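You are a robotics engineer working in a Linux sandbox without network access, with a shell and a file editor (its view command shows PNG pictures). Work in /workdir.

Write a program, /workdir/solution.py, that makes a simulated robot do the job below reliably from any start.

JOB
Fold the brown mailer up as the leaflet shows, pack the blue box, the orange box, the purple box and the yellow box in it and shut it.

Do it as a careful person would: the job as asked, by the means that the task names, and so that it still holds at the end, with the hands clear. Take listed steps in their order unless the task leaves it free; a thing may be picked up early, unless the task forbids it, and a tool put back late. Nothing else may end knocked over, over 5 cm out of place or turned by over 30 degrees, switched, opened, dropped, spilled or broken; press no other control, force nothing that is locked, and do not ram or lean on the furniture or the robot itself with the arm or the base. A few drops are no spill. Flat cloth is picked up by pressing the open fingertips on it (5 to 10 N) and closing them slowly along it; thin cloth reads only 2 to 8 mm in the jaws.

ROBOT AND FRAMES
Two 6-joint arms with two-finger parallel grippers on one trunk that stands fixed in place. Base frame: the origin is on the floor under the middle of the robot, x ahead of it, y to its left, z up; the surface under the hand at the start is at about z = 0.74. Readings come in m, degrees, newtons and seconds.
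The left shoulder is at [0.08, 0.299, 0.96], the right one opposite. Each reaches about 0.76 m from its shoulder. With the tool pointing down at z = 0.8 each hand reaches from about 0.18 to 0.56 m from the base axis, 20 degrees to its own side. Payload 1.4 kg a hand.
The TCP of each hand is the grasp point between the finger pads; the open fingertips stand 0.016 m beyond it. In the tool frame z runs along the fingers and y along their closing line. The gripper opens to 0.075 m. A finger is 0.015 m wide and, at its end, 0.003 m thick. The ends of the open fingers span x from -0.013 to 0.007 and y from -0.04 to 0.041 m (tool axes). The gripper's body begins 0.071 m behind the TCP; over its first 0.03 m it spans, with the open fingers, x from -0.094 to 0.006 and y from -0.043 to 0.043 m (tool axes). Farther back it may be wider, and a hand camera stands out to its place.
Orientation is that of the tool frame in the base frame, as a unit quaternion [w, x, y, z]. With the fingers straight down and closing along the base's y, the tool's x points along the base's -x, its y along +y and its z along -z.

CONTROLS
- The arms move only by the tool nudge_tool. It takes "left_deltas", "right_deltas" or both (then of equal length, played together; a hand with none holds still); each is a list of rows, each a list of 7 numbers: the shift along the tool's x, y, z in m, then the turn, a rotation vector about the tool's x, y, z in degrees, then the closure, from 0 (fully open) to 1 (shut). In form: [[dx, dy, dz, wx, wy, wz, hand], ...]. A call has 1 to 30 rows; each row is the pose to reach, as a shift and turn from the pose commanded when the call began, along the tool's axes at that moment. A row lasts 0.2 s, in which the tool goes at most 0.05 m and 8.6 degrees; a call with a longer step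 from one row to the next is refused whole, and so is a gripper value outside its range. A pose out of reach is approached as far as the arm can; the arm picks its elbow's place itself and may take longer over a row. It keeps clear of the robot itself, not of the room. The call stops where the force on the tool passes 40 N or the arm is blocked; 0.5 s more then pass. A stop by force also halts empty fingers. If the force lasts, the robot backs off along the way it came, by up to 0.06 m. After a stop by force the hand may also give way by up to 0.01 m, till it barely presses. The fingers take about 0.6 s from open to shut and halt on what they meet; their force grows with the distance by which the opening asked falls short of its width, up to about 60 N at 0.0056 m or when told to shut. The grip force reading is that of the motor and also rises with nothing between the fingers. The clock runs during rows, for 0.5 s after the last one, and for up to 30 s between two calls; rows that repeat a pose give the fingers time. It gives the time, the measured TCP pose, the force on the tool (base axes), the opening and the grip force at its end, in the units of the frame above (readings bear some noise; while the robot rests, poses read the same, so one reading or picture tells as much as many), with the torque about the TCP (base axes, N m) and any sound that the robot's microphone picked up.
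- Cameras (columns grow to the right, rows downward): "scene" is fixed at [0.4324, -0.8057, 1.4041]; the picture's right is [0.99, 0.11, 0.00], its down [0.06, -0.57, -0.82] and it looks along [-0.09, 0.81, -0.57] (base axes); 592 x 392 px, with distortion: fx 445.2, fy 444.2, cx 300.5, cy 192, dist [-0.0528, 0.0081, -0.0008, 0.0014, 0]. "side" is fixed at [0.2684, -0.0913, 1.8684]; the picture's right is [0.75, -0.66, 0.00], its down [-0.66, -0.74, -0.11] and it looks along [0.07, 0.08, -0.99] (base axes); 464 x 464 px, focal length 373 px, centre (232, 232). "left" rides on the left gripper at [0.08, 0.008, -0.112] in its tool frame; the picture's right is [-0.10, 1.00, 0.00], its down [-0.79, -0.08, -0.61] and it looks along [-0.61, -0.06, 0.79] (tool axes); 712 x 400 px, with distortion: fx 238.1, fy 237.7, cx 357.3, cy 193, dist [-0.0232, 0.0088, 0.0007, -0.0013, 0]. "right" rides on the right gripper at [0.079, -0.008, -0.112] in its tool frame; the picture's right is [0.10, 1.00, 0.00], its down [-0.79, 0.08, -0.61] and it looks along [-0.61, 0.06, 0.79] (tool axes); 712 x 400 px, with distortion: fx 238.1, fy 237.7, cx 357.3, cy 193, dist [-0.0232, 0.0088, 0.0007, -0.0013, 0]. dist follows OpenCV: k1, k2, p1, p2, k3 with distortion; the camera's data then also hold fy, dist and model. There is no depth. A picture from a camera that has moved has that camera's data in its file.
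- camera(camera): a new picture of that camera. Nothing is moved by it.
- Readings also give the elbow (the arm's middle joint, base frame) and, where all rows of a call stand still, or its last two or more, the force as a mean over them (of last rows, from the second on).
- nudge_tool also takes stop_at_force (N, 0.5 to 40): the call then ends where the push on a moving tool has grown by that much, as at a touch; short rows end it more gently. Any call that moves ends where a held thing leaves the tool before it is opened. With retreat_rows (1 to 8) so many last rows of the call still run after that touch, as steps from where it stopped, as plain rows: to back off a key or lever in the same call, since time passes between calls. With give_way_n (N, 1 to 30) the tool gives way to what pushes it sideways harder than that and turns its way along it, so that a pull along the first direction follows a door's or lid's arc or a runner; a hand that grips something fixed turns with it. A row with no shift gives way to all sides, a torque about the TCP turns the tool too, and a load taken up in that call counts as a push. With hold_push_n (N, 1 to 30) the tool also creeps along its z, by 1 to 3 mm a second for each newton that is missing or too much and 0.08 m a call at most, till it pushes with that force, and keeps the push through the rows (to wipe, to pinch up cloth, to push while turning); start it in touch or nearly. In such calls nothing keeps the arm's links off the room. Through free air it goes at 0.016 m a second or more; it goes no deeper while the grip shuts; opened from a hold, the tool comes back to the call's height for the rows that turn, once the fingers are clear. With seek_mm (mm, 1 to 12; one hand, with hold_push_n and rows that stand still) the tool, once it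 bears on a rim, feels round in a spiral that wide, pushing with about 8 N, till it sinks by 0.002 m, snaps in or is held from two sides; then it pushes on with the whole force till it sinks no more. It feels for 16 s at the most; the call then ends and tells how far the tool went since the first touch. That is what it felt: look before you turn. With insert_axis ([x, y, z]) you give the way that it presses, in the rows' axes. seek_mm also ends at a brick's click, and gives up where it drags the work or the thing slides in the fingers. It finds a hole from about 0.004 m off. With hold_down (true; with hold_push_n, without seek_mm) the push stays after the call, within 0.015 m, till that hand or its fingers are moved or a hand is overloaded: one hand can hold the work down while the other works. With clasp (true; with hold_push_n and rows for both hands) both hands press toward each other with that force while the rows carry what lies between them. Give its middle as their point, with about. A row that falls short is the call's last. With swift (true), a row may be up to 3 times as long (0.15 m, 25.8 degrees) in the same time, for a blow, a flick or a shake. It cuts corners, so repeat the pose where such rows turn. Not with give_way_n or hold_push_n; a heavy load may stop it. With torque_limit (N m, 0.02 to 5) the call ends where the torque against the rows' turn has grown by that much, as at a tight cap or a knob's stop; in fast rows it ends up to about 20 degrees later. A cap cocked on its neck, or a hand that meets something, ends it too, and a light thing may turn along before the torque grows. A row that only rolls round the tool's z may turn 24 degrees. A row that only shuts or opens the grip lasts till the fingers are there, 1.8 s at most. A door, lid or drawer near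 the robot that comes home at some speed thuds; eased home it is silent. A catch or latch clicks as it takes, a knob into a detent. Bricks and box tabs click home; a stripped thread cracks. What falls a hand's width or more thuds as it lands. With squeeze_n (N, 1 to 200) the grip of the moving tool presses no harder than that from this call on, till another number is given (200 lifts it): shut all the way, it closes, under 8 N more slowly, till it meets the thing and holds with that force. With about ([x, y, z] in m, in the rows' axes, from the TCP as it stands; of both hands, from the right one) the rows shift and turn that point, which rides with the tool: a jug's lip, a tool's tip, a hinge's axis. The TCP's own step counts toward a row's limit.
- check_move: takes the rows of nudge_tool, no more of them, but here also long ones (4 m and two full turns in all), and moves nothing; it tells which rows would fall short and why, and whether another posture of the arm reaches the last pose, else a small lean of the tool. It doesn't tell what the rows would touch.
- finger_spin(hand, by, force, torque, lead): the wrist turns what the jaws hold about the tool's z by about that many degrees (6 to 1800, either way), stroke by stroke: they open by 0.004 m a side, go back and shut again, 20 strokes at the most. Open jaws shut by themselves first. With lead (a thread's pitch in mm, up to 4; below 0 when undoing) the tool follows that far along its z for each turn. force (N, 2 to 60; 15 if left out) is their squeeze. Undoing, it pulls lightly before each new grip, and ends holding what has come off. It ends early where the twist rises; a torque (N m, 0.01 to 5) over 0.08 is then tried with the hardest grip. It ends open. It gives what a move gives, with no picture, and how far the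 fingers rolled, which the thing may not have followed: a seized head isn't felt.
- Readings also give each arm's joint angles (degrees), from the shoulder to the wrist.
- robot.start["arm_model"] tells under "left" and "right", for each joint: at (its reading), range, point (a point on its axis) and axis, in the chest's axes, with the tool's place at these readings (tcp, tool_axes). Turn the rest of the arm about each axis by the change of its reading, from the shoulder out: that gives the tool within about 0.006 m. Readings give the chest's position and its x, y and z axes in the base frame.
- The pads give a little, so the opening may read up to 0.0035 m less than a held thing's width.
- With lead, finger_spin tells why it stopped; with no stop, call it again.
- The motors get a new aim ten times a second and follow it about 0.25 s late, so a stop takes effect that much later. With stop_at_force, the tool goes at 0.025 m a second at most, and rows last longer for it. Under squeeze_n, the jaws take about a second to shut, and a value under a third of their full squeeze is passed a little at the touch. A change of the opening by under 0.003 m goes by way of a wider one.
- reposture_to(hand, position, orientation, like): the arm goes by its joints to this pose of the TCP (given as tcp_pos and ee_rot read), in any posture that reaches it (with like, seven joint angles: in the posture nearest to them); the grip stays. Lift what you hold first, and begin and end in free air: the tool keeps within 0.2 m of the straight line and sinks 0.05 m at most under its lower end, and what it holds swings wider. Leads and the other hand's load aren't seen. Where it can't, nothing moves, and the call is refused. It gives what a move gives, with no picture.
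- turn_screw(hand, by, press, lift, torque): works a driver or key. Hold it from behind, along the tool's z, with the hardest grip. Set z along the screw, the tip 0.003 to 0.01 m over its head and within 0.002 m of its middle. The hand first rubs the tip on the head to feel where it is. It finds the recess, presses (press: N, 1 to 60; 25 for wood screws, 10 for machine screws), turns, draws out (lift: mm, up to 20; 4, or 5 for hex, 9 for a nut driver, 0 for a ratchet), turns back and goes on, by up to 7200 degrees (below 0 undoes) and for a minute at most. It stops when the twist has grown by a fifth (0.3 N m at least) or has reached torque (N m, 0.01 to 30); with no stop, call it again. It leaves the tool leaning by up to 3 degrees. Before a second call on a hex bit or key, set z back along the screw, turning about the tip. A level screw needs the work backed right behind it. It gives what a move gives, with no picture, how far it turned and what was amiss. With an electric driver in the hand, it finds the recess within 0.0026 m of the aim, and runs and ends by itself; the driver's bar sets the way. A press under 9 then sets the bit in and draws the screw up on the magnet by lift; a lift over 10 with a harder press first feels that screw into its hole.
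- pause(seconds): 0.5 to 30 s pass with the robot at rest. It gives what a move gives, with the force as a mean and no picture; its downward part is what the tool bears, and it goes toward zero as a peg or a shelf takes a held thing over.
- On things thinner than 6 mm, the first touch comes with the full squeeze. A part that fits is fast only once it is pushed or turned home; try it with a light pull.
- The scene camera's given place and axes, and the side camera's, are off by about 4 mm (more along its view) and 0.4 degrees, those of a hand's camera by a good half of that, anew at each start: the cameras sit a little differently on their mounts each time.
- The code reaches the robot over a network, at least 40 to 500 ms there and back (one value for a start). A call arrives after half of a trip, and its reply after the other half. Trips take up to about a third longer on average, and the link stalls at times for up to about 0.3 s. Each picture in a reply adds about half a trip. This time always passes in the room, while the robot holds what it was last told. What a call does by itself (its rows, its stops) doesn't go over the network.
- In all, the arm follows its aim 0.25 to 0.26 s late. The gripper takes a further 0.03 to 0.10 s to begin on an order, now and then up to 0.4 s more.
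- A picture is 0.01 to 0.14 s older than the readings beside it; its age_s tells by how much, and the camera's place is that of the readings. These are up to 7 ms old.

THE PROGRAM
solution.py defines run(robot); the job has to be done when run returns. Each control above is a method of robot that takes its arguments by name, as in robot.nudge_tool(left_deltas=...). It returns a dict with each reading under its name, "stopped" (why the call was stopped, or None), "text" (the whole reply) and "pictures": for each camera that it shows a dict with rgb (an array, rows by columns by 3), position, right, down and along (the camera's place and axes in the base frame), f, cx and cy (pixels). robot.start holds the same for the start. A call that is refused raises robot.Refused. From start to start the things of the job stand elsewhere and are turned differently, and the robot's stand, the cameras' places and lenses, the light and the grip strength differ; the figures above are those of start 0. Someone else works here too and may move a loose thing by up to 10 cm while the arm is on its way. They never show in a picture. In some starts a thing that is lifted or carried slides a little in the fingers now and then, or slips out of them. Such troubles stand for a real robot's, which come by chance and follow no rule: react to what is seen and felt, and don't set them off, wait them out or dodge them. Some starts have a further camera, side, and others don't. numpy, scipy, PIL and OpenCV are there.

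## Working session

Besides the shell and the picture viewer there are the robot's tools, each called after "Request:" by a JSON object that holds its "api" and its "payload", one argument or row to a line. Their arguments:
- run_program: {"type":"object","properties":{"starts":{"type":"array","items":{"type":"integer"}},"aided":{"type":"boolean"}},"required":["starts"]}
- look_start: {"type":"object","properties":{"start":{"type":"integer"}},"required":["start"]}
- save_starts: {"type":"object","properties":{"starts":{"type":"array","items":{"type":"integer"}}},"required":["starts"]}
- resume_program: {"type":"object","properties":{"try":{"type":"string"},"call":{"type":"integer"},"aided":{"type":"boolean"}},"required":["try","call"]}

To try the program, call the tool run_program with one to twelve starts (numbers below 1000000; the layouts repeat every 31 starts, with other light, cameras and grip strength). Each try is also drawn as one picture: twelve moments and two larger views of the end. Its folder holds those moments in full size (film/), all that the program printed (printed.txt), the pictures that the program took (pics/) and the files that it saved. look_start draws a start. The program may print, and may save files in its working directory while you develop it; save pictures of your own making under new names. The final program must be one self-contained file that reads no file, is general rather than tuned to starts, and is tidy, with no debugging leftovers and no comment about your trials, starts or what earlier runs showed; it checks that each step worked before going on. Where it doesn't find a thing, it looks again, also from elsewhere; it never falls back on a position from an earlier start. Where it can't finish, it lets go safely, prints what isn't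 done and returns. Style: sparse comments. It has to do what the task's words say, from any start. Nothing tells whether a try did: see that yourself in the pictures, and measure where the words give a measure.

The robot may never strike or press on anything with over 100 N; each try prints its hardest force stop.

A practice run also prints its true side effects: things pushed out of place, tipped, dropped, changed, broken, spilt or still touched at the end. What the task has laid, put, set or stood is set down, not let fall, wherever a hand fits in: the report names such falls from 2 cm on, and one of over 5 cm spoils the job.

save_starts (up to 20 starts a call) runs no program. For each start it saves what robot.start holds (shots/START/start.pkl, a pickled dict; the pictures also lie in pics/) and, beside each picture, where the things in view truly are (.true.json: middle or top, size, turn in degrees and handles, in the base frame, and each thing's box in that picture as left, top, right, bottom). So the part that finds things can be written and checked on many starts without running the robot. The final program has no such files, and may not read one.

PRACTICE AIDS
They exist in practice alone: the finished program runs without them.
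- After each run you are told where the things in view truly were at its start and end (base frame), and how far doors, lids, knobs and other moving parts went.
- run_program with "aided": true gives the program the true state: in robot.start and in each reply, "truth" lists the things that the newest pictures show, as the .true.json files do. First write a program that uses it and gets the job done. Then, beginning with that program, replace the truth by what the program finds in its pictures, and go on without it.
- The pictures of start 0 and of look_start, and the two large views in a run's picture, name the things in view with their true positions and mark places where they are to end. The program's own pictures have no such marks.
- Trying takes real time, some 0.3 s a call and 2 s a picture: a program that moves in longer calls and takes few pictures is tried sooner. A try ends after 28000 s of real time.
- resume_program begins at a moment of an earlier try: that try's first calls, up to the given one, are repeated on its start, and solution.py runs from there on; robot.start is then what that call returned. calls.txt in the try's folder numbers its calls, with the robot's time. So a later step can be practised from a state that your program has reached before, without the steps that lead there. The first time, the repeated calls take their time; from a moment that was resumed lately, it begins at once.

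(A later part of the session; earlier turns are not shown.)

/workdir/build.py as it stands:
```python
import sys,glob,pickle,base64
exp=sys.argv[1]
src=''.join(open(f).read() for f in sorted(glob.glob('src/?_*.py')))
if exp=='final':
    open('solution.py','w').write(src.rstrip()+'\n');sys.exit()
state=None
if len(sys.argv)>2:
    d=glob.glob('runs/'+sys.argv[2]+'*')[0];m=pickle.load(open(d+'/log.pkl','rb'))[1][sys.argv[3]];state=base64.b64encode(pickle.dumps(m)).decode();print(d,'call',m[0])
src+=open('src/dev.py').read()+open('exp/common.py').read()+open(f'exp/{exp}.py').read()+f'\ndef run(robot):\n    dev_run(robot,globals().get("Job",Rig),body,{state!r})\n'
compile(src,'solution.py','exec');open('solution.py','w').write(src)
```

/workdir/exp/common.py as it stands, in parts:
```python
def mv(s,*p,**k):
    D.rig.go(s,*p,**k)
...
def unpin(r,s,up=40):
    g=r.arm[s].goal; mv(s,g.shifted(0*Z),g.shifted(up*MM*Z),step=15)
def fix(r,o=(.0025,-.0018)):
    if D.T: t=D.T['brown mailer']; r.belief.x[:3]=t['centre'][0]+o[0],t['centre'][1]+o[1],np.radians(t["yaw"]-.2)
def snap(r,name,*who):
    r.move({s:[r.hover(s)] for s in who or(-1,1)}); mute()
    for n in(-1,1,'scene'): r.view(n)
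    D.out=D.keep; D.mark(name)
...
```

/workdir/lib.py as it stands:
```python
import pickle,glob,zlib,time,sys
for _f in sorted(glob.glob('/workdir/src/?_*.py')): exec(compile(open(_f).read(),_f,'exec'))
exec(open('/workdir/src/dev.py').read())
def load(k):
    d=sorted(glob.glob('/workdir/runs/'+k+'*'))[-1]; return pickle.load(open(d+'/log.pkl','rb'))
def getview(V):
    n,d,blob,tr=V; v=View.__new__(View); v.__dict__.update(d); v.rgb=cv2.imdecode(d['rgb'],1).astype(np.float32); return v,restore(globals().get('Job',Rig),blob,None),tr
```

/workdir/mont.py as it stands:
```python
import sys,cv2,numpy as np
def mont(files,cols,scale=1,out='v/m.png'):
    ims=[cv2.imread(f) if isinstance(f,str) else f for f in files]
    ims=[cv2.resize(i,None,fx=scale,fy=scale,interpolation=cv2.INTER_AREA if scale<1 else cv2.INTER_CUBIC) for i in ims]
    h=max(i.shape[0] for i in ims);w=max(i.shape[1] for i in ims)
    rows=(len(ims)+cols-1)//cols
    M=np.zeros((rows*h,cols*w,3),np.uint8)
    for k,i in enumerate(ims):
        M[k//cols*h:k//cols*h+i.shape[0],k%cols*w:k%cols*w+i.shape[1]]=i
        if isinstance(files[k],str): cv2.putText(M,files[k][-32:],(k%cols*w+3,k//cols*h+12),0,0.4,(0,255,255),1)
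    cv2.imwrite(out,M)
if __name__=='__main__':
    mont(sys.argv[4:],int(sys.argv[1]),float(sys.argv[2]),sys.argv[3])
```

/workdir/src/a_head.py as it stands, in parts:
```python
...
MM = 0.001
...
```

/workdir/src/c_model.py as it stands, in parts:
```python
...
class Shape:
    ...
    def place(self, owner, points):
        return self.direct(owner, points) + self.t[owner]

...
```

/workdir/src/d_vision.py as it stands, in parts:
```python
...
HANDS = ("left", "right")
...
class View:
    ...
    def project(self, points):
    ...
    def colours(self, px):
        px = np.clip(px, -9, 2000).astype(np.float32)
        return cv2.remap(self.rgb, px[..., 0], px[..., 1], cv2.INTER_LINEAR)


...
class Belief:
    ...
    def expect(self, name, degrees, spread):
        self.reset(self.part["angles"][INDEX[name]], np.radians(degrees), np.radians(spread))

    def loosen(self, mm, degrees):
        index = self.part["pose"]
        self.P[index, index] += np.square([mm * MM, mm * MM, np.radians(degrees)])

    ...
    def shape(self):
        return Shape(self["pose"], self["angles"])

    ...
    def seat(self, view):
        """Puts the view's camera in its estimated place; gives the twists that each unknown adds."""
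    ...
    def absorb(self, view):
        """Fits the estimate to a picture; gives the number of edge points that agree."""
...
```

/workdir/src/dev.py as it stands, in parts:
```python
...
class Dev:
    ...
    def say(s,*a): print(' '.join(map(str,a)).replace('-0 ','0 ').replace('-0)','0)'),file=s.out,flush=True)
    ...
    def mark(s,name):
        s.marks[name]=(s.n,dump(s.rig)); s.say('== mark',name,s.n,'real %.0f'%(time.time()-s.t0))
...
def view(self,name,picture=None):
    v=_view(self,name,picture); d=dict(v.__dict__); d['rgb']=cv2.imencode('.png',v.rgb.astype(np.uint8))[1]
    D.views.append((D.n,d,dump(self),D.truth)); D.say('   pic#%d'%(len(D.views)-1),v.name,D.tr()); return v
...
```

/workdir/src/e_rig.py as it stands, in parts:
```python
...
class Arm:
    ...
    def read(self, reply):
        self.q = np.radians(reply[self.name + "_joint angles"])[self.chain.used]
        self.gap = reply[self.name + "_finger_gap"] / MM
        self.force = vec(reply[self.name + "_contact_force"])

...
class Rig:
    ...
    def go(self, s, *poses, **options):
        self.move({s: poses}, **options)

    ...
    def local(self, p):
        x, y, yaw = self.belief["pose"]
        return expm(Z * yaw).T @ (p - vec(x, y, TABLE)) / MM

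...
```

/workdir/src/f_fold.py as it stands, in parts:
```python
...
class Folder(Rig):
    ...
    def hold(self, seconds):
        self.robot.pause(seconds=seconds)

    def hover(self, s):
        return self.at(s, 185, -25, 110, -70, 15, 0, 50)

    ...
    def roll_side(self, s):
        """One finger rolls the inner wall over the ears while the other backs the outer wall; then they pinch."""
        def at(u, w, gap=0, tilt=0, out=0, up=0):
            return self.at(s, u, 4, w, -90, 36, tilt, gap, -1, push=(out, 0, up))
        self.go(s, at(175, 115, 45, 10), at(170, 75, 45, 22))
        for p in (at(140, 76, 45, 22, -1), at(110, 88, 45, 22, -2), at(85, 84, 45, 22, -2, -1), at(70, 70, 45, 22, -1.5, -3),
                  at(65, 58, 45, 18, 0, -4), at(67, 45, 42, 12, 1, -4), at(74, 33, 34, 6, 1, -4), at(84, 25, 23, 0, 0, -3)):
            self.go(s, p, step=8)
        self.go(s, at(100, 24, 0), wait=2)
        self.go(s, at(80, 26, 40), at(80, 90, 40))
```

View /workdir/v/a.png

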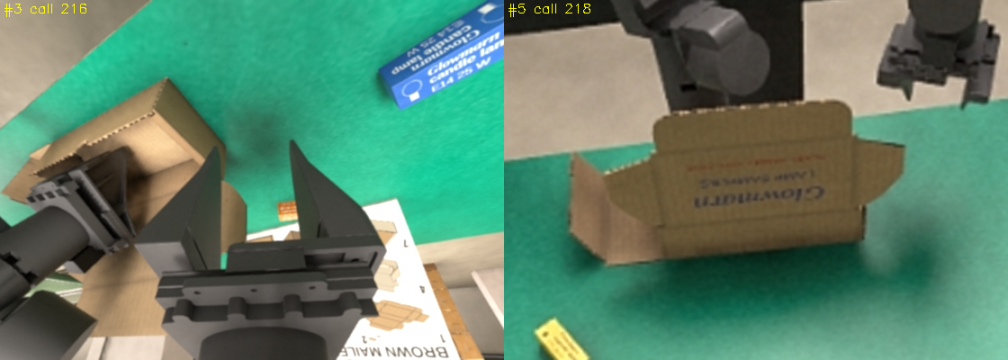

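```bash
cd /workdir && python3 - <<'E'
from lib import *
import collections
seen=collections.Counter()
for d in sorted(glob.glob('runs/0[3-5]*')):
    try: L=pickle.load(open(d+'/log.pkl','rb'))[0]
    except: continue
    for n,name,kw,r,*_ in L:
        for l in r['text'].split('\n'):
            if re.search('click|sound|heard|thud',l): print(d,n,l[:150])
        seen.update(k for k in r)
print(list(seen))
E
grep -i -n "click\|tab\|sound" runs/059_start16/*.txt | head -5 | cut -c1-200
```

```text
['stopped', 'text', 'time_s', 'left_tcp_pos', 'left_ee_rot', 'left_contact_force', 'left_wrist_torque', 'left_finger_gap', 'left_finger_force', 'left_joint angles', 'left_elbow', 'right_tcp_pos', 'right_ee_rot', 'right_contact_force', 'right_wrist_torque', 'right_finger_gap', 'right_finger_force', 'right_joint angles', 'right_elbow', "left joints allow a turn about the tool's z of", 'chest position', 'chest axes', 'truth', "right joints allow a turn about the tool's z of", 'left_mean force', 'right_mean force', 'taken', 'stopped in row 9 (left hand)', 'the left forearm leant on something, up to 20 N', 'the left forearm leant on something, up to 17 N', 'stopped in row 5 (right hand)', 'stopped in row 1 (right hand)', 'stopped in row 6 (right hand)', 'stopped in row 12 (right hand)', 'stopped in row 3 (right hand)', 'the right forearm leant on something, up to 5 N', 'the left forearm leant on something, up to 7 N', 'the left forearm leant on something, up to 6 N', 'the right forearm leant on something, up to 6 N', 'stopped in row 2 (right hand)', 'the left forearm leant on something, up to 8 N', 'the left forearm leant on something, up to 5 N', 'the right forearm leant on something, up to 4 N', 'stops so far', 'stopped in row 20 (left hand)', 'stopped in row 16 (left hand)', 'stopped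 in row 6 (left hand)', 'right hand out of reach, approached as far as the arm can', 'stopped in row 10 (right hand)']
```

```bash
cd /workdir && cat > exp/e26.py <<'E'
def body(r):
    fix(r); s=-1
    at=lambda w,N=0: r.at(s,98,4,w,-25,15,0,0,push=(0,0,-N))
    mv(s,at(85),at(68)); mv(s,at(58),step=4)
    for N in(5,10,16,24): mv(s,at(60,N),step=4)
    mv(s,at(60),at(85))
    snap(r,'pressed',-1)
E
python3 build.py e26 059 rolled
```

```text
runs/059_start16 call 218
```

Request:
{"api": "resume_program", "payload": {
  "try": "059_start16",
  "call": 218,
  "aided": true
}}

```text
start 16: the program ran to its end; ended at 572 s after 11 calls; force stops 0; side effects: sm box is still touched; picture: runs/060_start16/film.png
truly, at the start (base frame, m): brown mailer middle [0.4, -0.049, 0.741], turned -89.0 degrees; blue box middle [0.457, 0.328, 0.757], turned 102.0 degrees; brown mailer inside top [0.404, -0.049, 0.743], turned -89.0 degrees; orange box middle [0.673, 0.11, 0.754], turned -122.0 degrees; purple box middle [0.667, -0.241, 0.754], turned -167.0 degrees; yellow box middle [0.552, -0.227, 0.751], turned 33.0 degrees; brown mailer right front ear middle [0.32, -0.175, 0.741], turned to -0.0 degrees (shut 90.0, open 0.0); brown mailer right outer wall middle [0.402, -0.18, 0.741], turned to 0.0 degrees (shut 90.0, open 0.0); brown mailer right wall top middle [0.403, -0.211, 0.741], turned to 0.0 degrees (shut 90.0, open 0.0); brown mailer front wall middle [0.316, -0.05, 0.741], turned to -0.0 degrees (shut 90.0, open 0.0); brown mailer right inner wall middle [0.403, -0.241, 0.741], turned to 0.0 degrees (shut 90.0, open 0.0); brown mailer right back ear middle [0.485, -0.172, 0.741], turned to 0.0 degrees (shut 90.0, open 0.0);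 brown mailer back wall middle [0.484, -0.047, 0.741], turned to -0.0 degrees (shut 90.0, open 0.0); brown mailer left front ear middle [0.315, 0.074, 0.741], turned to -0.0 degrees (shut 90.0, open 0.0); brown mailer left outer wall middle [0.398, 0.082, 0.741], turned to -0.0 degrees (shut 90.0, open 0.0); brown mailer right lid wing middle [0.57, -0.158, 0.741], turned to 0.0 degrees (shut 90.0, open 0.0)
truly, at the end (base frame, m): brown mailer middle [0.405, -0.023, 0.741], turned -93.0 degrees; blue box middle [0.457, 0.328, 0.757], turned 103.0 degrees; brown mailer inside top [0.409, -0.024, 0.743], turned -93.0 degrees; orange box middle [0.679, 0.102, 0.754], turned -107.0 degrees; purple box middle [0.667, -0.241, 0.754], turned -167.0 degrees; yellow box middle [0.552, -0.227, 0.751], turned 33.0 degrees; brown mailer front wall middle [0.349, -0.021, 0.769], turned to 91.1 degrees (shut 90.0, open 0.0); brown mailer right front ear middle [0.37, -0.121, 0.767], turned to 91.0 degrees (shut 90.0, open 0.0); brown mailer back wall middle [0.463, -0.026, 0.769], turned to 87.5 degrees (shut 90.0, open 0.0); brown mailer right back ear middle [0.434, -0.128, 0.769], turned to 82.9 degrees (shut 90.0, open 0.0); brown mailer right outer wall middle [0.399, -0.154, 0.742], turned to 0.1 degrees (shut 90.0, open 0.0); brown mailer left wall top middle [0.41, 0.077, 0.798], turned to 69.4 degrees (shut 90.0, open 0.0); brown mailer left lid wing middle [0.473, 0.086, 0.852], turned to 0.3 degrees (shut 90.0, open 0.0); brown mailer lid middle [0.468, -0.026, 0.851], turned to -1.5 degrees (shut 90.0, open 0.0); brown mailer right wall top middle [0.398, -0.184, 0.744], turned to 55.4 degrees (shut 90.0, open 0.0); brown mailer left inner wall middle [0.41, 0.073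, 0.772], turned to 108.9 degrees (shut 90.0, open 0.0)
truly, parts that move: brown mailer right front ear turns from 90 (shut) to 0 (open) degrees: -0 at the start, -0 to 91 on the way, 91 at the end; brown mailer right outer wall turns from 90 (shut) to 0 (open) degrees: 0 at the start, 0 to 0.1 on the way, 0.1 at the end; brown mailer right wall top turns from 90 (shut) to 0 (open) degrees: 0 at the start, 0 to 55.4 on the way, 55.4 at the end; brown mailer front wall turns from 90 (shut) to 0 (open) degrees: -0 at the start, -0 to 92.4 on the way, 91.1 at the end; brown mailer right inner wall turns from 90 (shut) to 0 (open) degrees: 0 at the start, 0 to 0 on the way, 0 at the end; brown mailer right back ear turns from 90 (shut) to 0 (open) degrees: 0 at the start, 0 to 83 on the way, 82.9 at the end; brown mailer back wall turns from 90 (shut) to 0 (open) degrees: -0 at the start, -0 to 92.4 on the way, 87.5 at the end; brown mailer left front ear turns from 90 (shut) to 0 (open) degrees: -0 at the start, -0 to 89.8 on the way, 89.5 at the end
```

```bash
cd /workdir && ./lg 0 170
```

```text
219 L(-96 3 67.8)e(2 -1 0)F(1 0 1)g0 M(0 0 1 y0) B89 BL87 F91 lbe90 lfe90 li109 lo90 lt69 rbe83 rfe91
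220 L(-96 3 59.4)e(2 -1 1)F(0 0 2)g0 
221 L(-96 3 60.4)e(2 -1 0)F(2 3 4)g0 
222 L(-98 4 60.1)e(0 0 0)F(-1 -2 10)g0 
223 L(-96 4 61.8)e(2 0 2)F(-1 1 15)g0 
224 L(-97 2 61.3)e(1 -2 1)F(-1 1 24)g0 
225 L(-97 0 79.9)e(1 -4 -5)F(0 -1 -2)g0 
226 L(-185 -24 107.9)e(0 1 -2)F(2 3 0)g50 rt55
== mark pressed 229 real 22
== mark end 229 real 22
```

```bash
cd /workdir && cat > exp/e26.py <<'E'
def body(r):
    fix(r); r.unpin(1); mv(-1,r.at(-1,260,-25,150,-70,15,0,50))
    for p in(r.at(1,-110,-15,75,0,45,-5,75),r.at(1,-82,0,8,0,48,0,60)):
        mv(1,r.at(1,-60,-10,85,0,40,-5,60),p); r.view(1)
E
python3 dry.py e26 .405 -.023 -93; python3 build.py e26 060 pressed
```

```text
4 calls
runs/060_start16 call 229
```

Request:
{"api": "resume_program", "payload": {
  "try": "060_start16",
  "call": 229,
  "aided": true
}}

```text
start 16: the program ran to its end; ended at 584 s after 6 calls; force stops 0; side effects: sm box flap is still touched; picture: runs/061_start16/film.png
truly, at the start (base frame, m): brown mailer middle [0.4, -0.049, 0.741], turned -89.0 degrees; blue box middle [0.457, 0.328, 0.757], turned 102.0 degrees; brown mailer inside top [0.404, -0.049, 0.743], turned -89.0 degrees; orange box middle [0.673, 0.11, 0.754], turned -122.0 degrees; purple box middle [0.667, -0.241, 0.754], turned -167.0 degrees; yellow box middle [0.552, -0.227, 0.751], turned 33.0 degrees; brown mailer right front ear middle [0.32, -0.175, 0.741], turned to -0.0 degrees (shut 90.0, open 0.0); brown mailer right outer wall middle [0.402, -0.18, 0.741], turned to 0.0 degrees (shut 90.0, open 0.0); brown mailer right wall top middle [0.403, -0.211, 0.741], turned to 0.0 degrees (shut 90.0, open 0.0); brown mailer front wall middle [0.316, -0.05, 0.741], turned to -0.0 degrees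 (shut 90.0, open 0.0); brown mailer right inner wall middle [0.403, -0.241, 0.741], turned to 0.0 degrees (shut 90.0, open 0.0); brown mailer right back ear middle [0.485, -0.172, 0.741], turned to 0.0 degrees (shut 90.0, open 0.0); brown mailer back wall middle [0.484, -0.047, 0.741], turned to -0.0 degrees (shut 90.0, open 0.0); brown mailer left front ear middle [0.315, 0.074, 0.741], turned to -0.0 degrees (shut 90.0, open 0.0); brown mailer left outer wall middle [0.398, 0.082, 0.741], turned to -0.0 degrees (shut 90.0, open 0.0); brown mailer right lid wing middle [0.57, -0.158, 0.741], turned to 0.0 degrees (shut 90.0, open 0.0)
truly, at the end (base frame, m): brown mailer middle [0.405, -0.023, 0.742], turned -93.0 degrees; blue box middle [0.457, 0.328, 0.757], turned 103.0 degrees; brown mailer inside top [0.409, -0.024, 0.743], turned -93.0 degrees; orange box middle [0.679, 0.102, 0.754], turned -107.0 degrees; purple box middle [0.667, -0.241, 0.754], turned -167.0 degrees; yellow box middle [0.552, -0.227, 0.751], turned 33.0 degrees; brown mailer left front ear middle [0.377, 0.079, 0.769], turned to 87.8 degrees (shut 90.0, open 0.0); brown mailer left back ear middle [0.444, 0.076, 0.77], turned to 87.1 degrees (shut 90.0, open 0.0); brown mailer left outer wall middle [0.411, 0.097, 0.763], turned to 50.9 degrees (shut 90.0, open 0.0); brown mailer left inner wall middle [0.41, 0.087, 0.797], turned to 64.0 degrees (shut 90.0, open 0.0); brown mailer left wall top middle [0.411, 0.114, 0.788], turned to 51.3 degrees (shut 90.0, open 0.0); brown mailer front wall middle [0.348, -0.021, 0.769], turned to 87.5 degrees (shut 90.0, open 0.0); brown mailer back wall middle [0.464, -0.026, 0.769], turned to 84.6 degrees (shut 90.0, open 0.0); brown mailer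 left lid wing middle [0.479, 0.085, 0.852], turned to 0.3 degrees (shut 90.0, open 0.0); brown mailer lid middle [0.474, -0.027, 0.851], turned to -1.4 degrees (shut 90.0, open 0.0); brown mailer right front ear middle [0.368, -0.121, 0.769], turned to 91.0 degrees (shut 90.0, open 0.0)
truly, parts that move: brown mailer right front ear turns from 90 (shut) to 0 (open) degrees: -0 at the start, -0 to 91 on the way, 91 at the end; brown mailer right outer wall turns from 90 (shut) to 0 (open) degrees: 0 at the start, 0 to 0.1 on the way, 0.1 at the end; brown mailer right wall top turns from 90 (shut) to 0 (open) degrees: 0 at the start, 0 to 55.4 on the way, 55.4 at the end; brown mailer front wall turns from 90 (shut) to 0 (open) degrees: -0 at the start, -0 to 91.1 on the way, 87.5 at the end; brown mailer right inner wall turns from 90 (shut) to 0 (open) degrees: 0 at the start, 0 to 9.3 on the way, 9.3 at the end; brown mailer right back ear turns from 90 (shut) to 0 (open) degrees: 0 at the start, 0 to 82.9 on the way, 82.9 at the end; brown mailer back wall turns from 90 (shut) to 0 (open) degrees: -0 at the start, -0 to 91.1 on the way, 84.6 at the end; brown mailer left front ear turns from 90 (shut) to 0 (open) degrees: -0 at the start, -0 to 87.9 on the way, 87.8 at the end
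```

```bash
cd /workdir && ./lg 0 170; python3 - <<'E'
from lib import *
from mont import mont
L=load('0');ims=[]
for i in(0,1):
    v,r,tr=getview(L[2][i]);r.belief.seat(v)
    c=v.project(r.at(1,-96,0,3,0).p).astype(int)
    ims.append(cv2.resize(v.rgb[max(0,c[1]-40):c[1]+40,c[0]-110:c[0]+110,::-1].astype(np.uint8),(1100,400),interpolation=cv2.INTER_CUBIC))
mont(ims,1,1,'v/a.png')
E
```

```text
230 R(34 -4 82.9)e(-1 -2 -3)F(1 -2 -2)g30 M(0 0 1 y0) B88 BL86 F91 li64 lo52 lt51 rbe83 rfe91
231 L(-260 -26 148.5)e(0 -1 -2)F(1 2 -1)g50 ri9
232 R(-109 -16 75.5)e(1 -1 0)F(2 -2 1)g75 
   pic#0 right lbe87 lfe88
234 R(-80 3 11.4)e(2 3 3)F(4 -4 2)g60 B85 BL83 F88
   pic#1 right 
== mark end 235 real 13
```

View /workdir/v/a.png

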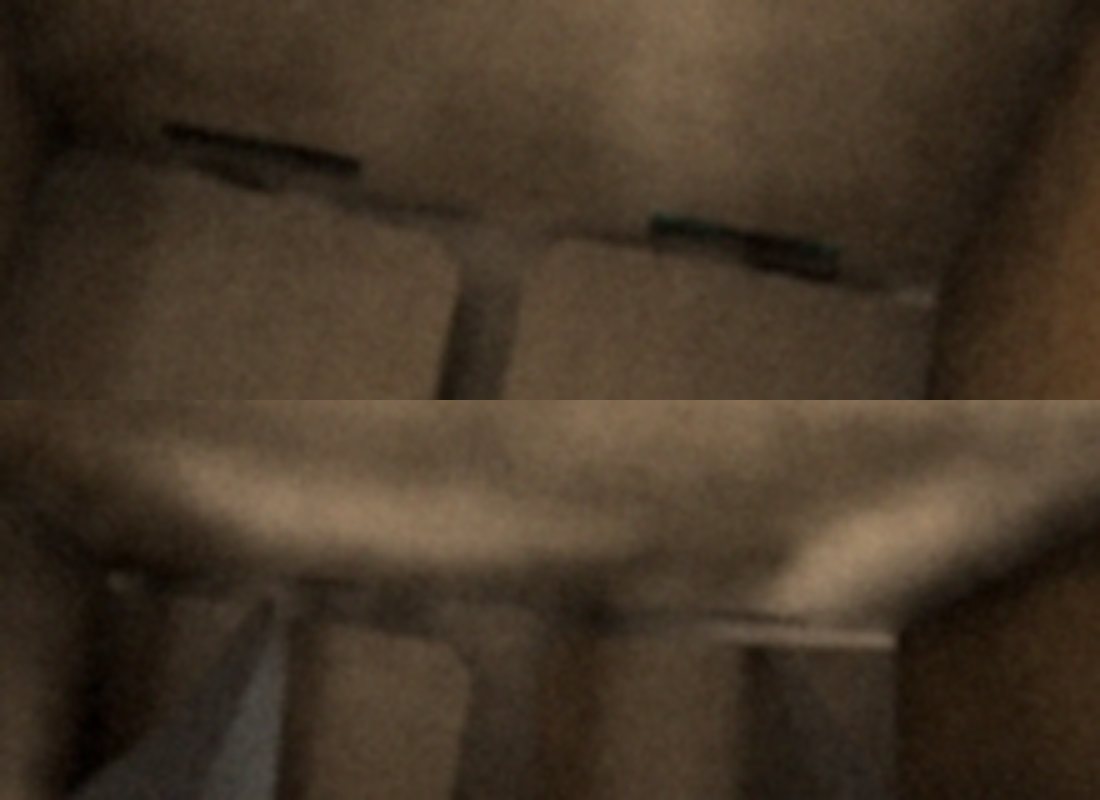

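```bash
cd /workdir && python3 - <<'E'
from lib import *
from mont import mont
ims=[]
for run in('013','050'):
  L=load(run)
  for i,V in enumerate(L[2]):
    v,r,tr=getview(V)
    if v.name not in HANDS: continue
    B=r.belief; B.loosen(2,1); k=B.absorb(v); s=1 if v.name=='right' else -1
    c=r.local(v.at); d=np.linalg.norm(c-[96*s,-30,0])
    if d>200 or k<100: continue
    print(run,i,v.name,k,c,d)
    u,w=np.meshgrid(np.arange(84,112,.125),np.arange(-62,-5,.125))
    P=B.shape().place(0,np.stack([s*u,w,0*u+3],-1)*MM)
    im=v.colours(v.project(P))[...,::-1].astype(np.uint8).copy()
    for t in(90,95,100,105): im[:20,(t-84)*8]=im[-20:,(t-84)*8]=im[250:254,(t-84)*8]=(0,0,255)
    ims.append(im)
mont(ims[:6],6,1,'v/a.png')
E
```

```text
Traceback (most recent call last):
  File "<stdin>", line 18, in <module>
  File "/workdir/mont.py", line 5, in mont
    h=max(i.shape[0] for i in ims);w=max(i.shape[1] for i in ims)
ValueError: max() iterable argument is empty
```

View /workdir/v/a.png

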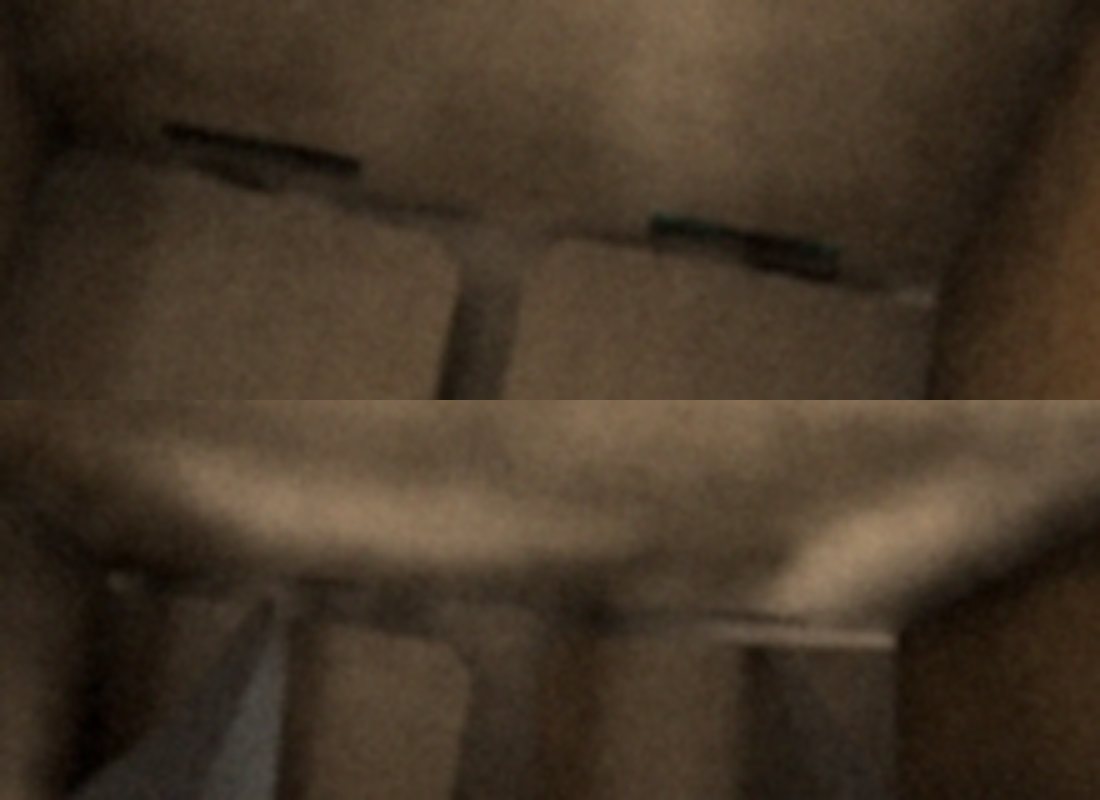

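```bash
cd /workdir && python3 - <<'E'
from lib import *
from mont import mont
ims=[]
for run in('013','021','050','056'):
  L=load(run)
  for i,V in enumerate(L[2]):
    v,r,tr=getview(V)
    if v.name not in HANDS or (run=='056' and i>1): continue
    B=r.belief; B.loosen(4,1)
    if run=='056':
        for n,a in(('front',96),(('front ear',1),-43),(('front ear',-1),-43),(('top',1),56),(('top',-1),54),(('inner',1),10),(('inner',-1),9),('back',85)): B.expect(n,a,3)
    k=B.absorb(v); s=1 if v.name=='right' else -1
    c=r.local(v.at); d=np.linalg.norm(c-[96*s,-30,0])
    if k<100: continue
    u,w=np.meshgrid(np.arange(84,112,.125),np.arange(-62,-5,.125))
    P=B.shape().place(0,np.stack([s*u,w,0*u+3],-1)*MM)
    im=v.colours(v.project(P))[...,::-1].astype(np.uint8).copy()
    for t in(90,95,100,105): im[:20,(t-84)*8]=im[-20:,(t-84)*8]=im[250:254,(t-84)*8]=(0,0,255)
    ims.append((d,run,i,c,im))
ims.sort(key=lambda t:t[0]);print([t[:4] for t in ims[:6]])
mont([t[4] for t in ims[:6]],6,.8,'v/a.png')
E
```

```text
[(np.float64(167.7955414532353), '021', 11, array([187.4, -90.3, 127.1])), (np.float64(168.4928100131316), '021', 14, array([-159.3, -112.1,  132.8])), (np.float64(168.79939573269257), '021', 10, array([-187.4,  -86.5,  130.2])), (np.float64(191.43604123790112), '021', 13, array([230.6, -73.7, 128.9])), (np.float64(191.44004326060332), '021', 12, array([-231.7,  -72.3,  128.3])), (np.float64(215.9339647002066), '021', 7, array([240.8,  22.5, 151.4]))]
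```

View /workdir/v/a.png

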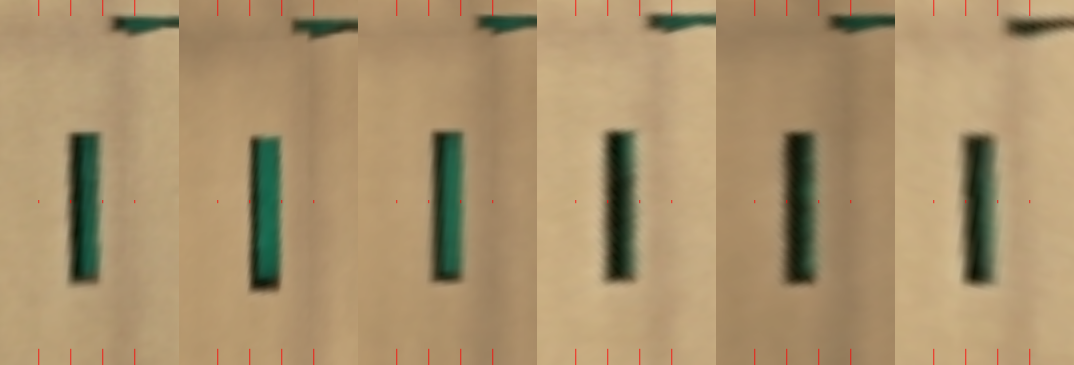

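```bash
cd /workdir && python3 - <<'E'
p='src/f_fold.py';s=open(p).read()
i=s.index("        for p in (at(140, 76")
s=s[:i]+'''        self.go(s, at(140, 76, 45, 22, -1), at(110, 88, 45, 22, -2), at(85, 84, 45, 22, -2, -1), at(70, 70, 45, 22, -1.5, -3),
                at(65, 58, 45, 18, 0, -4), at(67, 45, 42, 12, 1, -4), at(74, 33, 34, 6, 1, -4), at(84, 25, 23, 0, 0, -3), step=8)
'''
open(p,'w').write(s)
E
cat > exp/e26.py <<'E'
def body(r):
    fix(r); s=-1
    at=lambda u,w,gap,out=0,up=0: r.at(s,u,4,w,-90,36,0,gap,-1,push=(out,0,up))
    if D.n<204: r.roll_side(s); D.mark('half')
    mv(s,at(100,24,0),wait=4,squeeze_n=12)
    for w,N in((24,8),(22,16),(18,22),(14,22)): mv(s,at(100,w,0,0,-N),step=3)
    mv(s,at(100,16,0))
    mv(s,at(80,20,40),at(80,90,40),squeeze_n=200)
    r.unpin(1)
    snap(r,'pressed',-1)
E
python3 build.py e26 059 outer
```

```text
runs/059_start16 call 203
```

Request:
{"api": "resume_program", "payload": {
  "try": "059_start16",
  "call": 203,
  "aided": true
}}

```text
start 16: the program ran to its end; ended at 560 s after 10 calls; force stops 0; side effects: none; picture: runs/062_start16/film.png
truly, at the start (base frame, m): brown mailer middle [0.4, -0.049, 0.741], turned -89.0 degrees; blue box middle [0.457, 0.328, 0.757], turned 102.0 degrees; brown mailer inside top [0.404, -0.049, 0.743], turned -89.0 degrees; orange box middle [0.673, 0.11, 0.754], turned -122.0 degrees; purple box middle [0.667, -0.241, 0.754], turned -167.0 degrees; yellow box middle [0.552, -0.227, 0.751], turned 33.0 degrees; brown mailer right front ear middle [0.32, -0.175, 0.741], turned to -0.0 degrees (shut 90.0, open 0.0); brown mailer right outer wall middle [0.402, -0.18, 0.741], turned to 0.0 degrees (shut 90.0, open 0.0); brown mailer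 right wall top middle [0.403, -0.211, 0.741], turned to 0.0 degrees (shut 90.0, open 0.0); brown mailer front wall middle [0.316, -0.05, 0.741], turned to -0.0 degrees (shut 90.0, open 0.0); brown mailer right inner wall middle [0.403, -0.241, 0.741], turned to 0.0 degrees (shut 90.0, open 0.0); brown mailer right back ear middle [0.485, -0.172, 0.741], turned to 0.0 degrees (shut 90.0, open 0.0); brown mailer back wall middle [0.484, -0.047, 0.741], turned to -0.0 degrees (shut 90.0, open 0.0); brown mailer left front ear middle [0.315, 0.074, 0.741], turned to -0.0 degrees (shut 90.0, open 0.0); brown mailer left outer wall middle [0.398, 0.082, 0.741], turned to -0.0 degrees (shut 90.0, open 0.0); brown mailer right lid wing middle [0.57, -0.158, 0.741], turned to 0.0 degrees (shut 90.0, open 0.0)
truly, at the end (base frame, m): brown mailer middle [0.405, -0.023, 0.741], turned -93.0 degrees; blue box middle [0.457, 0.328, 0.757], turned 103.0 degrees; brown mailer inside top [0.409, -0.023, 0.743], turned -93.0 degrees; orange box middle [0.679, 0.102, 0.754], turned -107.0 degrees; purple box middle [0.667, -0.241, 0.754], turned -167.0 degrees; yellow box middle [0.552, -0.227, 0.751], turned 33.0 degrees; brown mailer left inner wall middle [0.41, 0.092, 0.807], turned to 39.9 degrees (shut 90.0, open 0.0); brown mailer left lid wing middle [0.464, 0.086, 0.853], turned to 0.3 degrees (shut 90.0, open 0.0); brown mailer left wall top middle [0.411, 0.114, 0.787], turned to 52.5 degrees (shut 90.0, open 0.0); brown mailer front wall middle [0.349, -0.021, 0.769], turned to 91.1 degrees (shut 90.0, open 0.0); brown mailer left front ear middle [0.379, 0.079, 0.767], turned to 87.8 degrees (shut 90.0, open 0.0); brown mailer lid middle [0.459, -0.026, 0.851], turned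 to 0.8 degrees (shut 90.0, open 0.0); brown mailer left outer wall middle [0.411, 0.098, 0.763], turned to 50.5 degrees (shut 90.0, open 0.0); brown mailer left back ear middle [0.441, 0.076, 0.767], turned to 87.5 degrees (shut 90.0, open 0.0); brown mailer right front ear middle [0.37, -0.121, 0.767], turned to 91.0 degrees (shut 90.0, open 0.0); brown mailer back wall middle [0.461, -0.026, 0.769], turned to 91.1 degrees (shut 90.0, open 0.0)
truly, parts that move: brown mailer right front ear turns from 90 (shut) to 0 (open) degrees: -0 at the start, -0 to 91 on the way, 91 at the end; brown mailer right outer wall turns from 90 (shut) to 0 (open) degrees: 0 at the start, 0 to 0.1 on the way, 0.1 at the end; brown mailer right wall top turns from 90 (shut) to 0 (open) degrees: 0 at the start, 0 to 55.4 on the way, 55.4 at the end; brown mailer front wall turns from 90 (shut) to 0 (open) degrees: -0 at the start, -0 to 92.4 on the way, 91.1 at the end; brown mailer right inner wall turns from 90 (shut) to 0 (open) degrees: 0 at the start, 0 to 0 on the way, 0 at the end; brown mailer right back ear turns from 90 (shut) to 0 (open) degrees: 0 at the start, 0 to 83 on the way, 82.9 at the end; brown mailer back wall turns from 90 (shut) to 0 (open) degrees: -0 at the start, -0 to 92.4 on the way, 91.1 at the end; brown mailer left front ear turns from 90 (shut) to 0 (open) degrees: -0 at the start, -0 to 89.8 on the way, 87.8 at the end
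```

```bash
cd /workdir && ./lg 0 170
```

```text
204 L(-169 3 75.2)e(1 -1 0)F(1 0 2)g45 M(0 0 1 y0) B91 BL92 F92 lfe88 li7 lo47 lt29 rbe83 rfe91
205 L(-84 0 23.8)e(0 -4 -1)F(-3 -3 5)g23 lbe90 li61 lo89 lt98
== mark half 205 real 12
206 L(-86 -1 23.2)e(14 -5 -1)F(2 0 2)g21 li69 lt93
207 L(-85 0 24.8)e(15 -4 1)F(1 -1 11)g21 
208 L(-85 0 25.7)e(15 -4 4)F(0 -3 19)g21 
209 L(-85 0 23.2)e(15 -4 5)F(-2 -4 24)g22 
210 L(-85 -1 19.4)e(15 -5 5)F(0 -4 24)g22 
211 L(-85 1 20.0)e(15 -3 4)F(-1 -5 4)g22 
212 L(-79 3 89.2)e(1 -1 -1)F(0 0 -2)g40 lbe88 li40 lo51 lt52
213 R(35 -4 63.0)e(1 -1 -23)F(0 -1 -2)g30  right hand out of reach, approached as far as the arm can: row 14 (row 14: the arm would meet the other arm; short by 0.005 m a
EXC Failed('a pose was out of reach') [('body', 937), ('unpin', 646), ('go', 589), ('move', 585)]
== mark end 213 real 36
```

```bash
cd /workdir && sed -i 's/,squeeze_n=12//; s/,squeeze_n=200/,r.hover(s)/' exp/e26.py && python3 build.py e26 062 half
```

```text
runs/062_start16 call 205
```

Request:
{"api": "resume_program", "payload": {
  "try": "062_start16",
  "call": 205,
  "aided": true
}}

```text
start 16: the program ran to its end; ended at 564 s after 12 calls; force stops 0; side effects: none; picture: runs/063_start16/film.png
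truly, at the start (base frame, m): brown mailer middle [0.4, -0.049, 0.741], turned -89.0 degrees; blue box middle [0.457, 0.328, 0.757], turned 102.0 degrees; brown mailer inside top [0.404, -0.049, 0.743], turned -89.0 degrees; orange box middle [0.673, 0.11, 0.754], turned -122.0 degrees; purple box middle [0.667, -0.241, 0.754], turned -167.0 degrees; yellow box middle [0.552, -0.227, 0.751], turned 33.0 degrees; brown mailer right front ear middle [0.32, -0.175, 0.741], turned to -0.0 degrees (shut 90.0, open 0.0); brown mailer right outer wall middle [0.402, -0.18, 0.741], turned to 0.0 degrees (shut 90.0, open 0.0); brown mailer right wall top middle [0.403, -0.211, 0.741], turned to 0.0 degrees (shut 90.0, open 0.0); brown mailer front wall middle [0.316, -0.05, 0.741], turned to -0.0 degrees (shut 90.0, open 0.0); brown mailer right inner wall middle [0.403, -0.241, 0.741], turned to 0.0 degrees (shut 90.0, open 0.0); brown mailer right back ear middle [0.485, -0.172, 0.741], turned to 0.0 degrees (shut 90.0, open 0.0); brown mailer back wall middle [0.484, -0.047, 0.741], turned to -0.0 degrees (shut 90.0, open 0.0); brown mailer left front ear middle [0.315, 0.074, 0.741], turned to -0.0 degrees (shut 90.0, open 0.0); brown mailer left outer wall middle [0.398, 0.082, 0.741], turned to -0.0 degrees (shut 90.0, open 0.0); brown mailer right lid wing middle [0.57, -0.158, 0.741], turned to 0.0 degrees (shut 90.0, open 0.0)
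truly, at the end (base frame, m): brown mailer middle [0.405, -0.023, 0.741], turned -93.0 degrees; blue box middle [0.457, 0.328, 0.757], turned 103.0 degrees; brown mailer inside top [0.409, -0.024, 0.743], turned -93.0 degrees; orange box middle [0.679, 0.102, 0.754], turned -107.0 degrees; purple box middle [0.667, -0.241, 0.754], turned -167.0 degrees; yellow box middle [0.552, -0.227, 0.751], turned 33.0 degrees; brown mailer lid middle [0.459, -0.026, 0.851], turned to 0.8 degrees (shut 90.0, open 0.0); brown mailer front wall middle [0.35, -0.021, 0.769], turned to 91.1 degrees (shut 90.0, open 0.0); brown mailer left wall top middle [0.412, 0.113, 0.788], turned to 50.6 degrees (shut 90.0, open 0.0); brown mailer right front ear middle [0.37, -0.121, 0.767], turned to 91.0 degrees (shut 90.0, open 0.0); brown mailer right lid wing middle [0.454, -0.138, 0.853], turned to 0.2 degrees (shut 90.0, open 0.0); brown mailer back wall middle [0.461, -0.026, 0.769], turned to 91.1 degrees (shut 90.0, open 0.0); brown mailer left inner wall middle [0.411, 0.086, 0.797], turned to 65.2 degrees (shut 90.0, open 0.0); brown mailer right back ear middle [0.432, -0.128, 0.767], turned to 82.9 degrees (shut 90.0, open 0.0); brown mailer left lid wing middle [0.464, 0.086, 0.853], turned to 0.3 degrees (shut 90.0, open 0.0); brown mailer tuck flap middle [0.457, -0.026, 0.93], turned to -1.2 degrees (shut 90.0, open 0.0)
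truly, parts that move: brown mailer right front ear turns from 90 (shut) to 0 (open) degrees: -0 at the start, -0 to 91 on the way, 91 at the end; brown mailer right outer wall turns from 90 (shut) to 0 (open) degrees: 0 at the start, 0 to 0.1 on the way, 0.1 at the end; brown mailer right wall top turns from 90 (shut) to 0 (open) degrees: 0 at the start, 0 to 55.4 on the way, 55.4 at the end; brown mailer front wall turns from 90 (shut) to 0 (open) degrees: -0 at the start, -0 to 92.4 on the way, 91.1 at the end; brown mailer right inner wall turns from 90 (shut) to 0 (open) degrees: 0 at the start, 0 to 0 on the way, 0 at the end; brown mailer right back ear turns from 90 (shut) to 0 (open) degrees: 0 at the start, 0 to 82.9 on the way, 82.9 at the end; brown mailer back wall turns from 90 (shut) to 0 (open) degrees: -0 at the start, -0 to 91.1 on the way, 91.1 at the end; brown mailer left front ear turns from 90 (shut) to 0 (open) degrees: -0 at the start, -0 to 89.6 on the way, 89.6 at the end
```

```bash
cd /workdir && ./lg 0 170
```

```text
206 L(-97 -1 23.9)e(3 -5 0)F(2 -1 2)g8 M(0 0 1 y-1) B91 BL92 F91 lbe90 lfe90 li110 lo90 lt70 rbe83 rfe91
207 L(-97 0 25.5)e(3 -4 1)F(0 0 10)g8 
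208 L(-96 1 27.6)e(4 -3 6)F(-1 -2 22)g8 
209 L(-99 -3 22.6)e(1 -7 5)F(-1 -4 26)g8 
210 L(-98 -2 22.6)e(2 -6 9)F(-1 -6 29)g8 
211 L(-97 0 24.5)e(3 -4 8)F(-1 -5 7)g8 
212 L(-184 -26 109.5)e(1 -1 -1)F(-2 -2 0)g50 rt55
213 R(34 -4 85.3)e(-1 -1 -1)F(0 0 -1)g30 li65 lt51
214 L(-184 -25 109.9)e(1 0 0)F(1 -2 1)g50 
== mark pressed 217 real 34
== mark end 217 real 34
```

```bash
cd /workdir && cat > exp/e26.py <<'E'
def body(r):
    fix(r); s=-1
    at=lambda u,w,gap,out=0,up=0: r.at(s,u,4,w,-90,36,0,gap,-1,push=(out,0,up))
    def st(): D.say('    ',[D.A.get(k) for k in('lo','lt','li','lfe','lbe')])
    mv(s,at(100,24,0),wait=3); st()
    for w,o,N in((22,5,0),(18,6,4),(14,10,8),(12,14,10),(10,6,12),(14,3,0)): mv(s,at(94,w,26,o,-N),step=3); st()
    mv(s,at(100,12,0),wait=3); st()
    for o in(5,-5,-10): mv(s,at(100,12,0,o,-8)); st()
    mv(s,at(100,12,0));mv(s,at(80,20,40),at(80,90,40),r.hover(s)); st()
    r.unpin(1); st()
E
python3 build.py e26 062 half
```

```text
runs/062_start16 call 205
```

Request:
{"api": "resume_program", "payload": {
  "try": "062_start16",
  "call": 205,
  "aided": true
}}

```text
start 16: the program ran to its end; ended at 574 s after 14 calls; force stops 0; side effects: none; picture: runs/064_start16/film.png
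truly, at the start (base frame, m): brown mailer middle [0.4, -0.049, 0.741], turned -89.0 degrees; blue box middle [0.457, 0.328, 0.757], turned 102.0 degrees; brown mailer inside top [0.404, -0.049, 0.743], turned -89.0 degrees; orange box middle [0.673, 0.11, 0.754], turned -122.0 degrees; purple box middle [0.667, -0.241, 0.754], turned -167.0 degrees; yellow box middle [0.552, -0.227, 0.751], turned 33.0 degrees; brown mailer right front ear middle [0.32, -0.175, 0.741], turned to -0.0 degrees (shut 90.0, open 0.0); brown mailer right outer wall middle [0.402, -0.18, 0.741], turned to 0.0 degrees (shut 90.0, open 0.0); brown mailer right wall top middle [0.403, -0.211, 0.741], turned to 0.0 degrees (shut 90.0, open 0.0); brown mailer front wall middle [0.316, -0.05, 0.741], turned to -0.0 degrees (shut 90.0, open 0.0); brown mailer right inner wall middle [0.403, -0.241, 0.741], turned to 0.0 degrees (shut 90.0, open 0.0); brown mailer right back ear middle [0.485, -0.172, 0.741], turned to 0.0 degrees (shut 90.0, open 0.0); brown mailer back wall middle [0.484, -0.047, 0.741], turned to -0.0 degrees (shut 90.0, open 0.0); brown mailer left front ear middle [0.315, 0.074, 0.741], turned to -0.0 degrees (shut 90.0, open 0.0); brown mailer left outer wall middle [0.398, 0.082, 0.741], turned to -0.0 degrees (shut 90.0, open 0.0); brown mailer right lid wing middle [0.57, -0.158, 0.741], turned to 0.0 degrees (shut 90.0, open 0.0)
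truly, at the end (base frame, m): brown mailer middle [0.405, -0.022, 0.741], turned -92.0 degrees; blue box middle [0.457, 0.328, 0.757], turned 103.0 degrees; brown mailer inside top [0.409, -0.022, 0.743], turned -92.0 degrees; orange box middle [0.679, 0.102, 0.754], turned -107.0 degrees; purple box middle [0.667, -0.241, 0.754], turned -167.0 degrees; yellow box middle [0.552, -0.227, 0.751], turned 33.0 degrees; brown mailer lid middle [0.458, -0.024, 0.851], turned to 0.6 degrees (shut 90.0, open 0.0); brown mailer front wall middle [0.349, -0.02, 0.769], turned to 91.1 degrees (shut 90.0, open 0.0); brown mailer right front ear middle [0.37, -0.12, 0.767], turned to 91.0 degrees (shut 90.0, open 0.0); brown mailer back wall middle [0.461, -0.024, 0.769], turned to 91.1 degrees (shut 90.0, open 0.0); brown mailer right lid wing middle [0.454, -0.136, 0.853], turned to 0.2 degrees (shut 90.0, open 0.0); brown mailer right back ear middle [0.432, -0.126, 0.767], turned to 82.9 degrees (shut 90.0, open 0.0); brown mailer left lid wing middle [0.462, 0.088, 0.853], turned to 0.3 degrees (shut 90.0, open 0.0); brown mailer left wall top middle [0.408, 0.078, 0.798], turned to 73.1 degrees (shut 90.0, open 0.0); brown mailer tuck flap middle [0.456, -0.024, 0.93], turned to -1.2 degrees (shut 90.0, open 0.0); brown mailer left outer wall middle [0.408, 0.081, 0.769], turned to 89.8 degrees (shut 90.0, open 0.0)
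truly, parts that move: brown mailer right front ear turns from 90 (shut) to 0 (open) degrees: -0 at the start, -0 to 91 on the way, 91 at the end; brown mailer right outer wall turns from 90 (shut) to 0 (open) degrees: 0 at the start, 0 to 0.1 on the way, 0.1 at the end; brown mailer right wall top turns from 90 (shut) to 0 (open) degrees: 0 at the start, 0 to 55.4 on the way, 55.4 at the end; brown mailer front wall turns from 90 (shut) to 0 (open) degrees: -0 at the start, -0 to 92.4 on the way, 91.1 at the end; brown mailer right inner wall turns from 90 (shut) to 0 (open) degrees: 0 at the start, 0 to 0 on the way, 0 at the end; brown mailer right back ear turns from 90 (shut) to 0 (open) degrees: 0 at the start, 0 to 82.9 on the way, 82.9 at the end; brown mailer back wall turns from 90 (shut) to 0 (open) degrees: -0 at the start, -0 to 91.1 on the way, 91.1 at the end; brown mailer left front ear turns from 90 (shut) to 0 (open) degrees: -0 at the start, -0 to 89.8 on the way, 89.8 at the end
```

```bash
cd /workdir && ./lg 0 170
```

```text
206 L(-97 -1 23.9)e(3 -5 0)F(2 -2 2)g8 M(0 0 1 y-1) B91 BL92 F91 lbe90 lfe90 li110 lo90 lt70 rbe83 rfe91
     [90.0, 69.8, 110.3, 89.6, 89.6]
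207 L(-96 1 22.2)e(-2 -3 0)F(5 0 1)g26 
     [89.9, 69.4, 109.0, 89.5, 89.5]
208 L(-96 2 18.2)e(-2 -2 0)F(5 0 6)g26 
     [89.9, 69.4, 109.0, 89.5, 89.5]
209 L(-97 2 12.4)e(-3 -2 -2)F(6 -1 6)g26 
     [89.9, 69.4, 109.1, 89.5, 89.5]
210 L(-96 3 10.5)e(-2 -1 -2)F(6 -2 7)g26 
     [89.9, 69.4, 109.2, 89.5, 89.5]
211 L(-96 2 7.3)e(-2 -2 -3)F(3 0 10)g26 
     [89.9, 69.3, 109.4, 89.5, 89.5]
212 L(-96 1 7.6)e(-2 -3 -6)F(6 3 -4)g26 
     [89.9, 69.3, 109.5, 89.5, 89.5]
213 L(-99 -1 7.6)e(1 -5 -4)F(-3 -1 1)g8 
     [90.0, 71.2, 109.0, 89.6, 89.6]
214 L(-98 -1 9.2)e(2 -5 -3)F(2 1 8)g8 li108 lt72
     [90.3, 71.6, 108.5, 89.8, 89.8]
215 L(-98 -2 8.0)e(2 -6 -4)F(-8 -2 9)g8 
     [90.3, 71.6, 108.6, 89.8, 89.8]
216 L(-98 -2 8.4)e(2 -6 -4)F(-10 0 10)g8 
     [90.4, 71.5, 108.7, 89.8, 89.8]
217 L(-99 -1 7.5)e(1 -5 -4)F(-3 -3 0)g8 
218 L(-187 -25 110.3)e(-2 0 0)F(0 -2 0)g50 li106 rt55
     [None, 72.8, 106.1, None, None]
219 R(32 -5 84.2)e(-3 -2 -2)F(0 0 -2)g30 
     [89.8, 73.1, None, None, None]
== mark end 219 real 34
```

```bash
cd /workdir && cat > exp/e26.py <<'E'
def body(r):
    fix(r); s=-1
    def st(): D.say('    ',[D.A.get(k) for k in('lo','lt','li','lfe','lbe')])
    mv(1,r.at(1,40,-10,85,-60,30,0,60)); r.hold(10); st()
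    at=lambda w,N=0: r.at(s,98,0,w,-25,25,0,0,push=(0,0,-N))
    mv(s,at(85),at(68)); mv(s,at(58),step=4)
    for N in(5,10,16,24): mv(s,at(60,N),step=4); st()
    mv(s,at(60),at(85),r.at(-1,260,-25,150,-70,15,0,50)); st()
    mv(1,r.at(1,-60,-10,85,0,40,-5,60),r.at(1,-110,-15,75,0,45,-5,75)); r.view(1); st()
E
python3 build.py e26 064 end
```

```text
runs/064_start16 call 219
```

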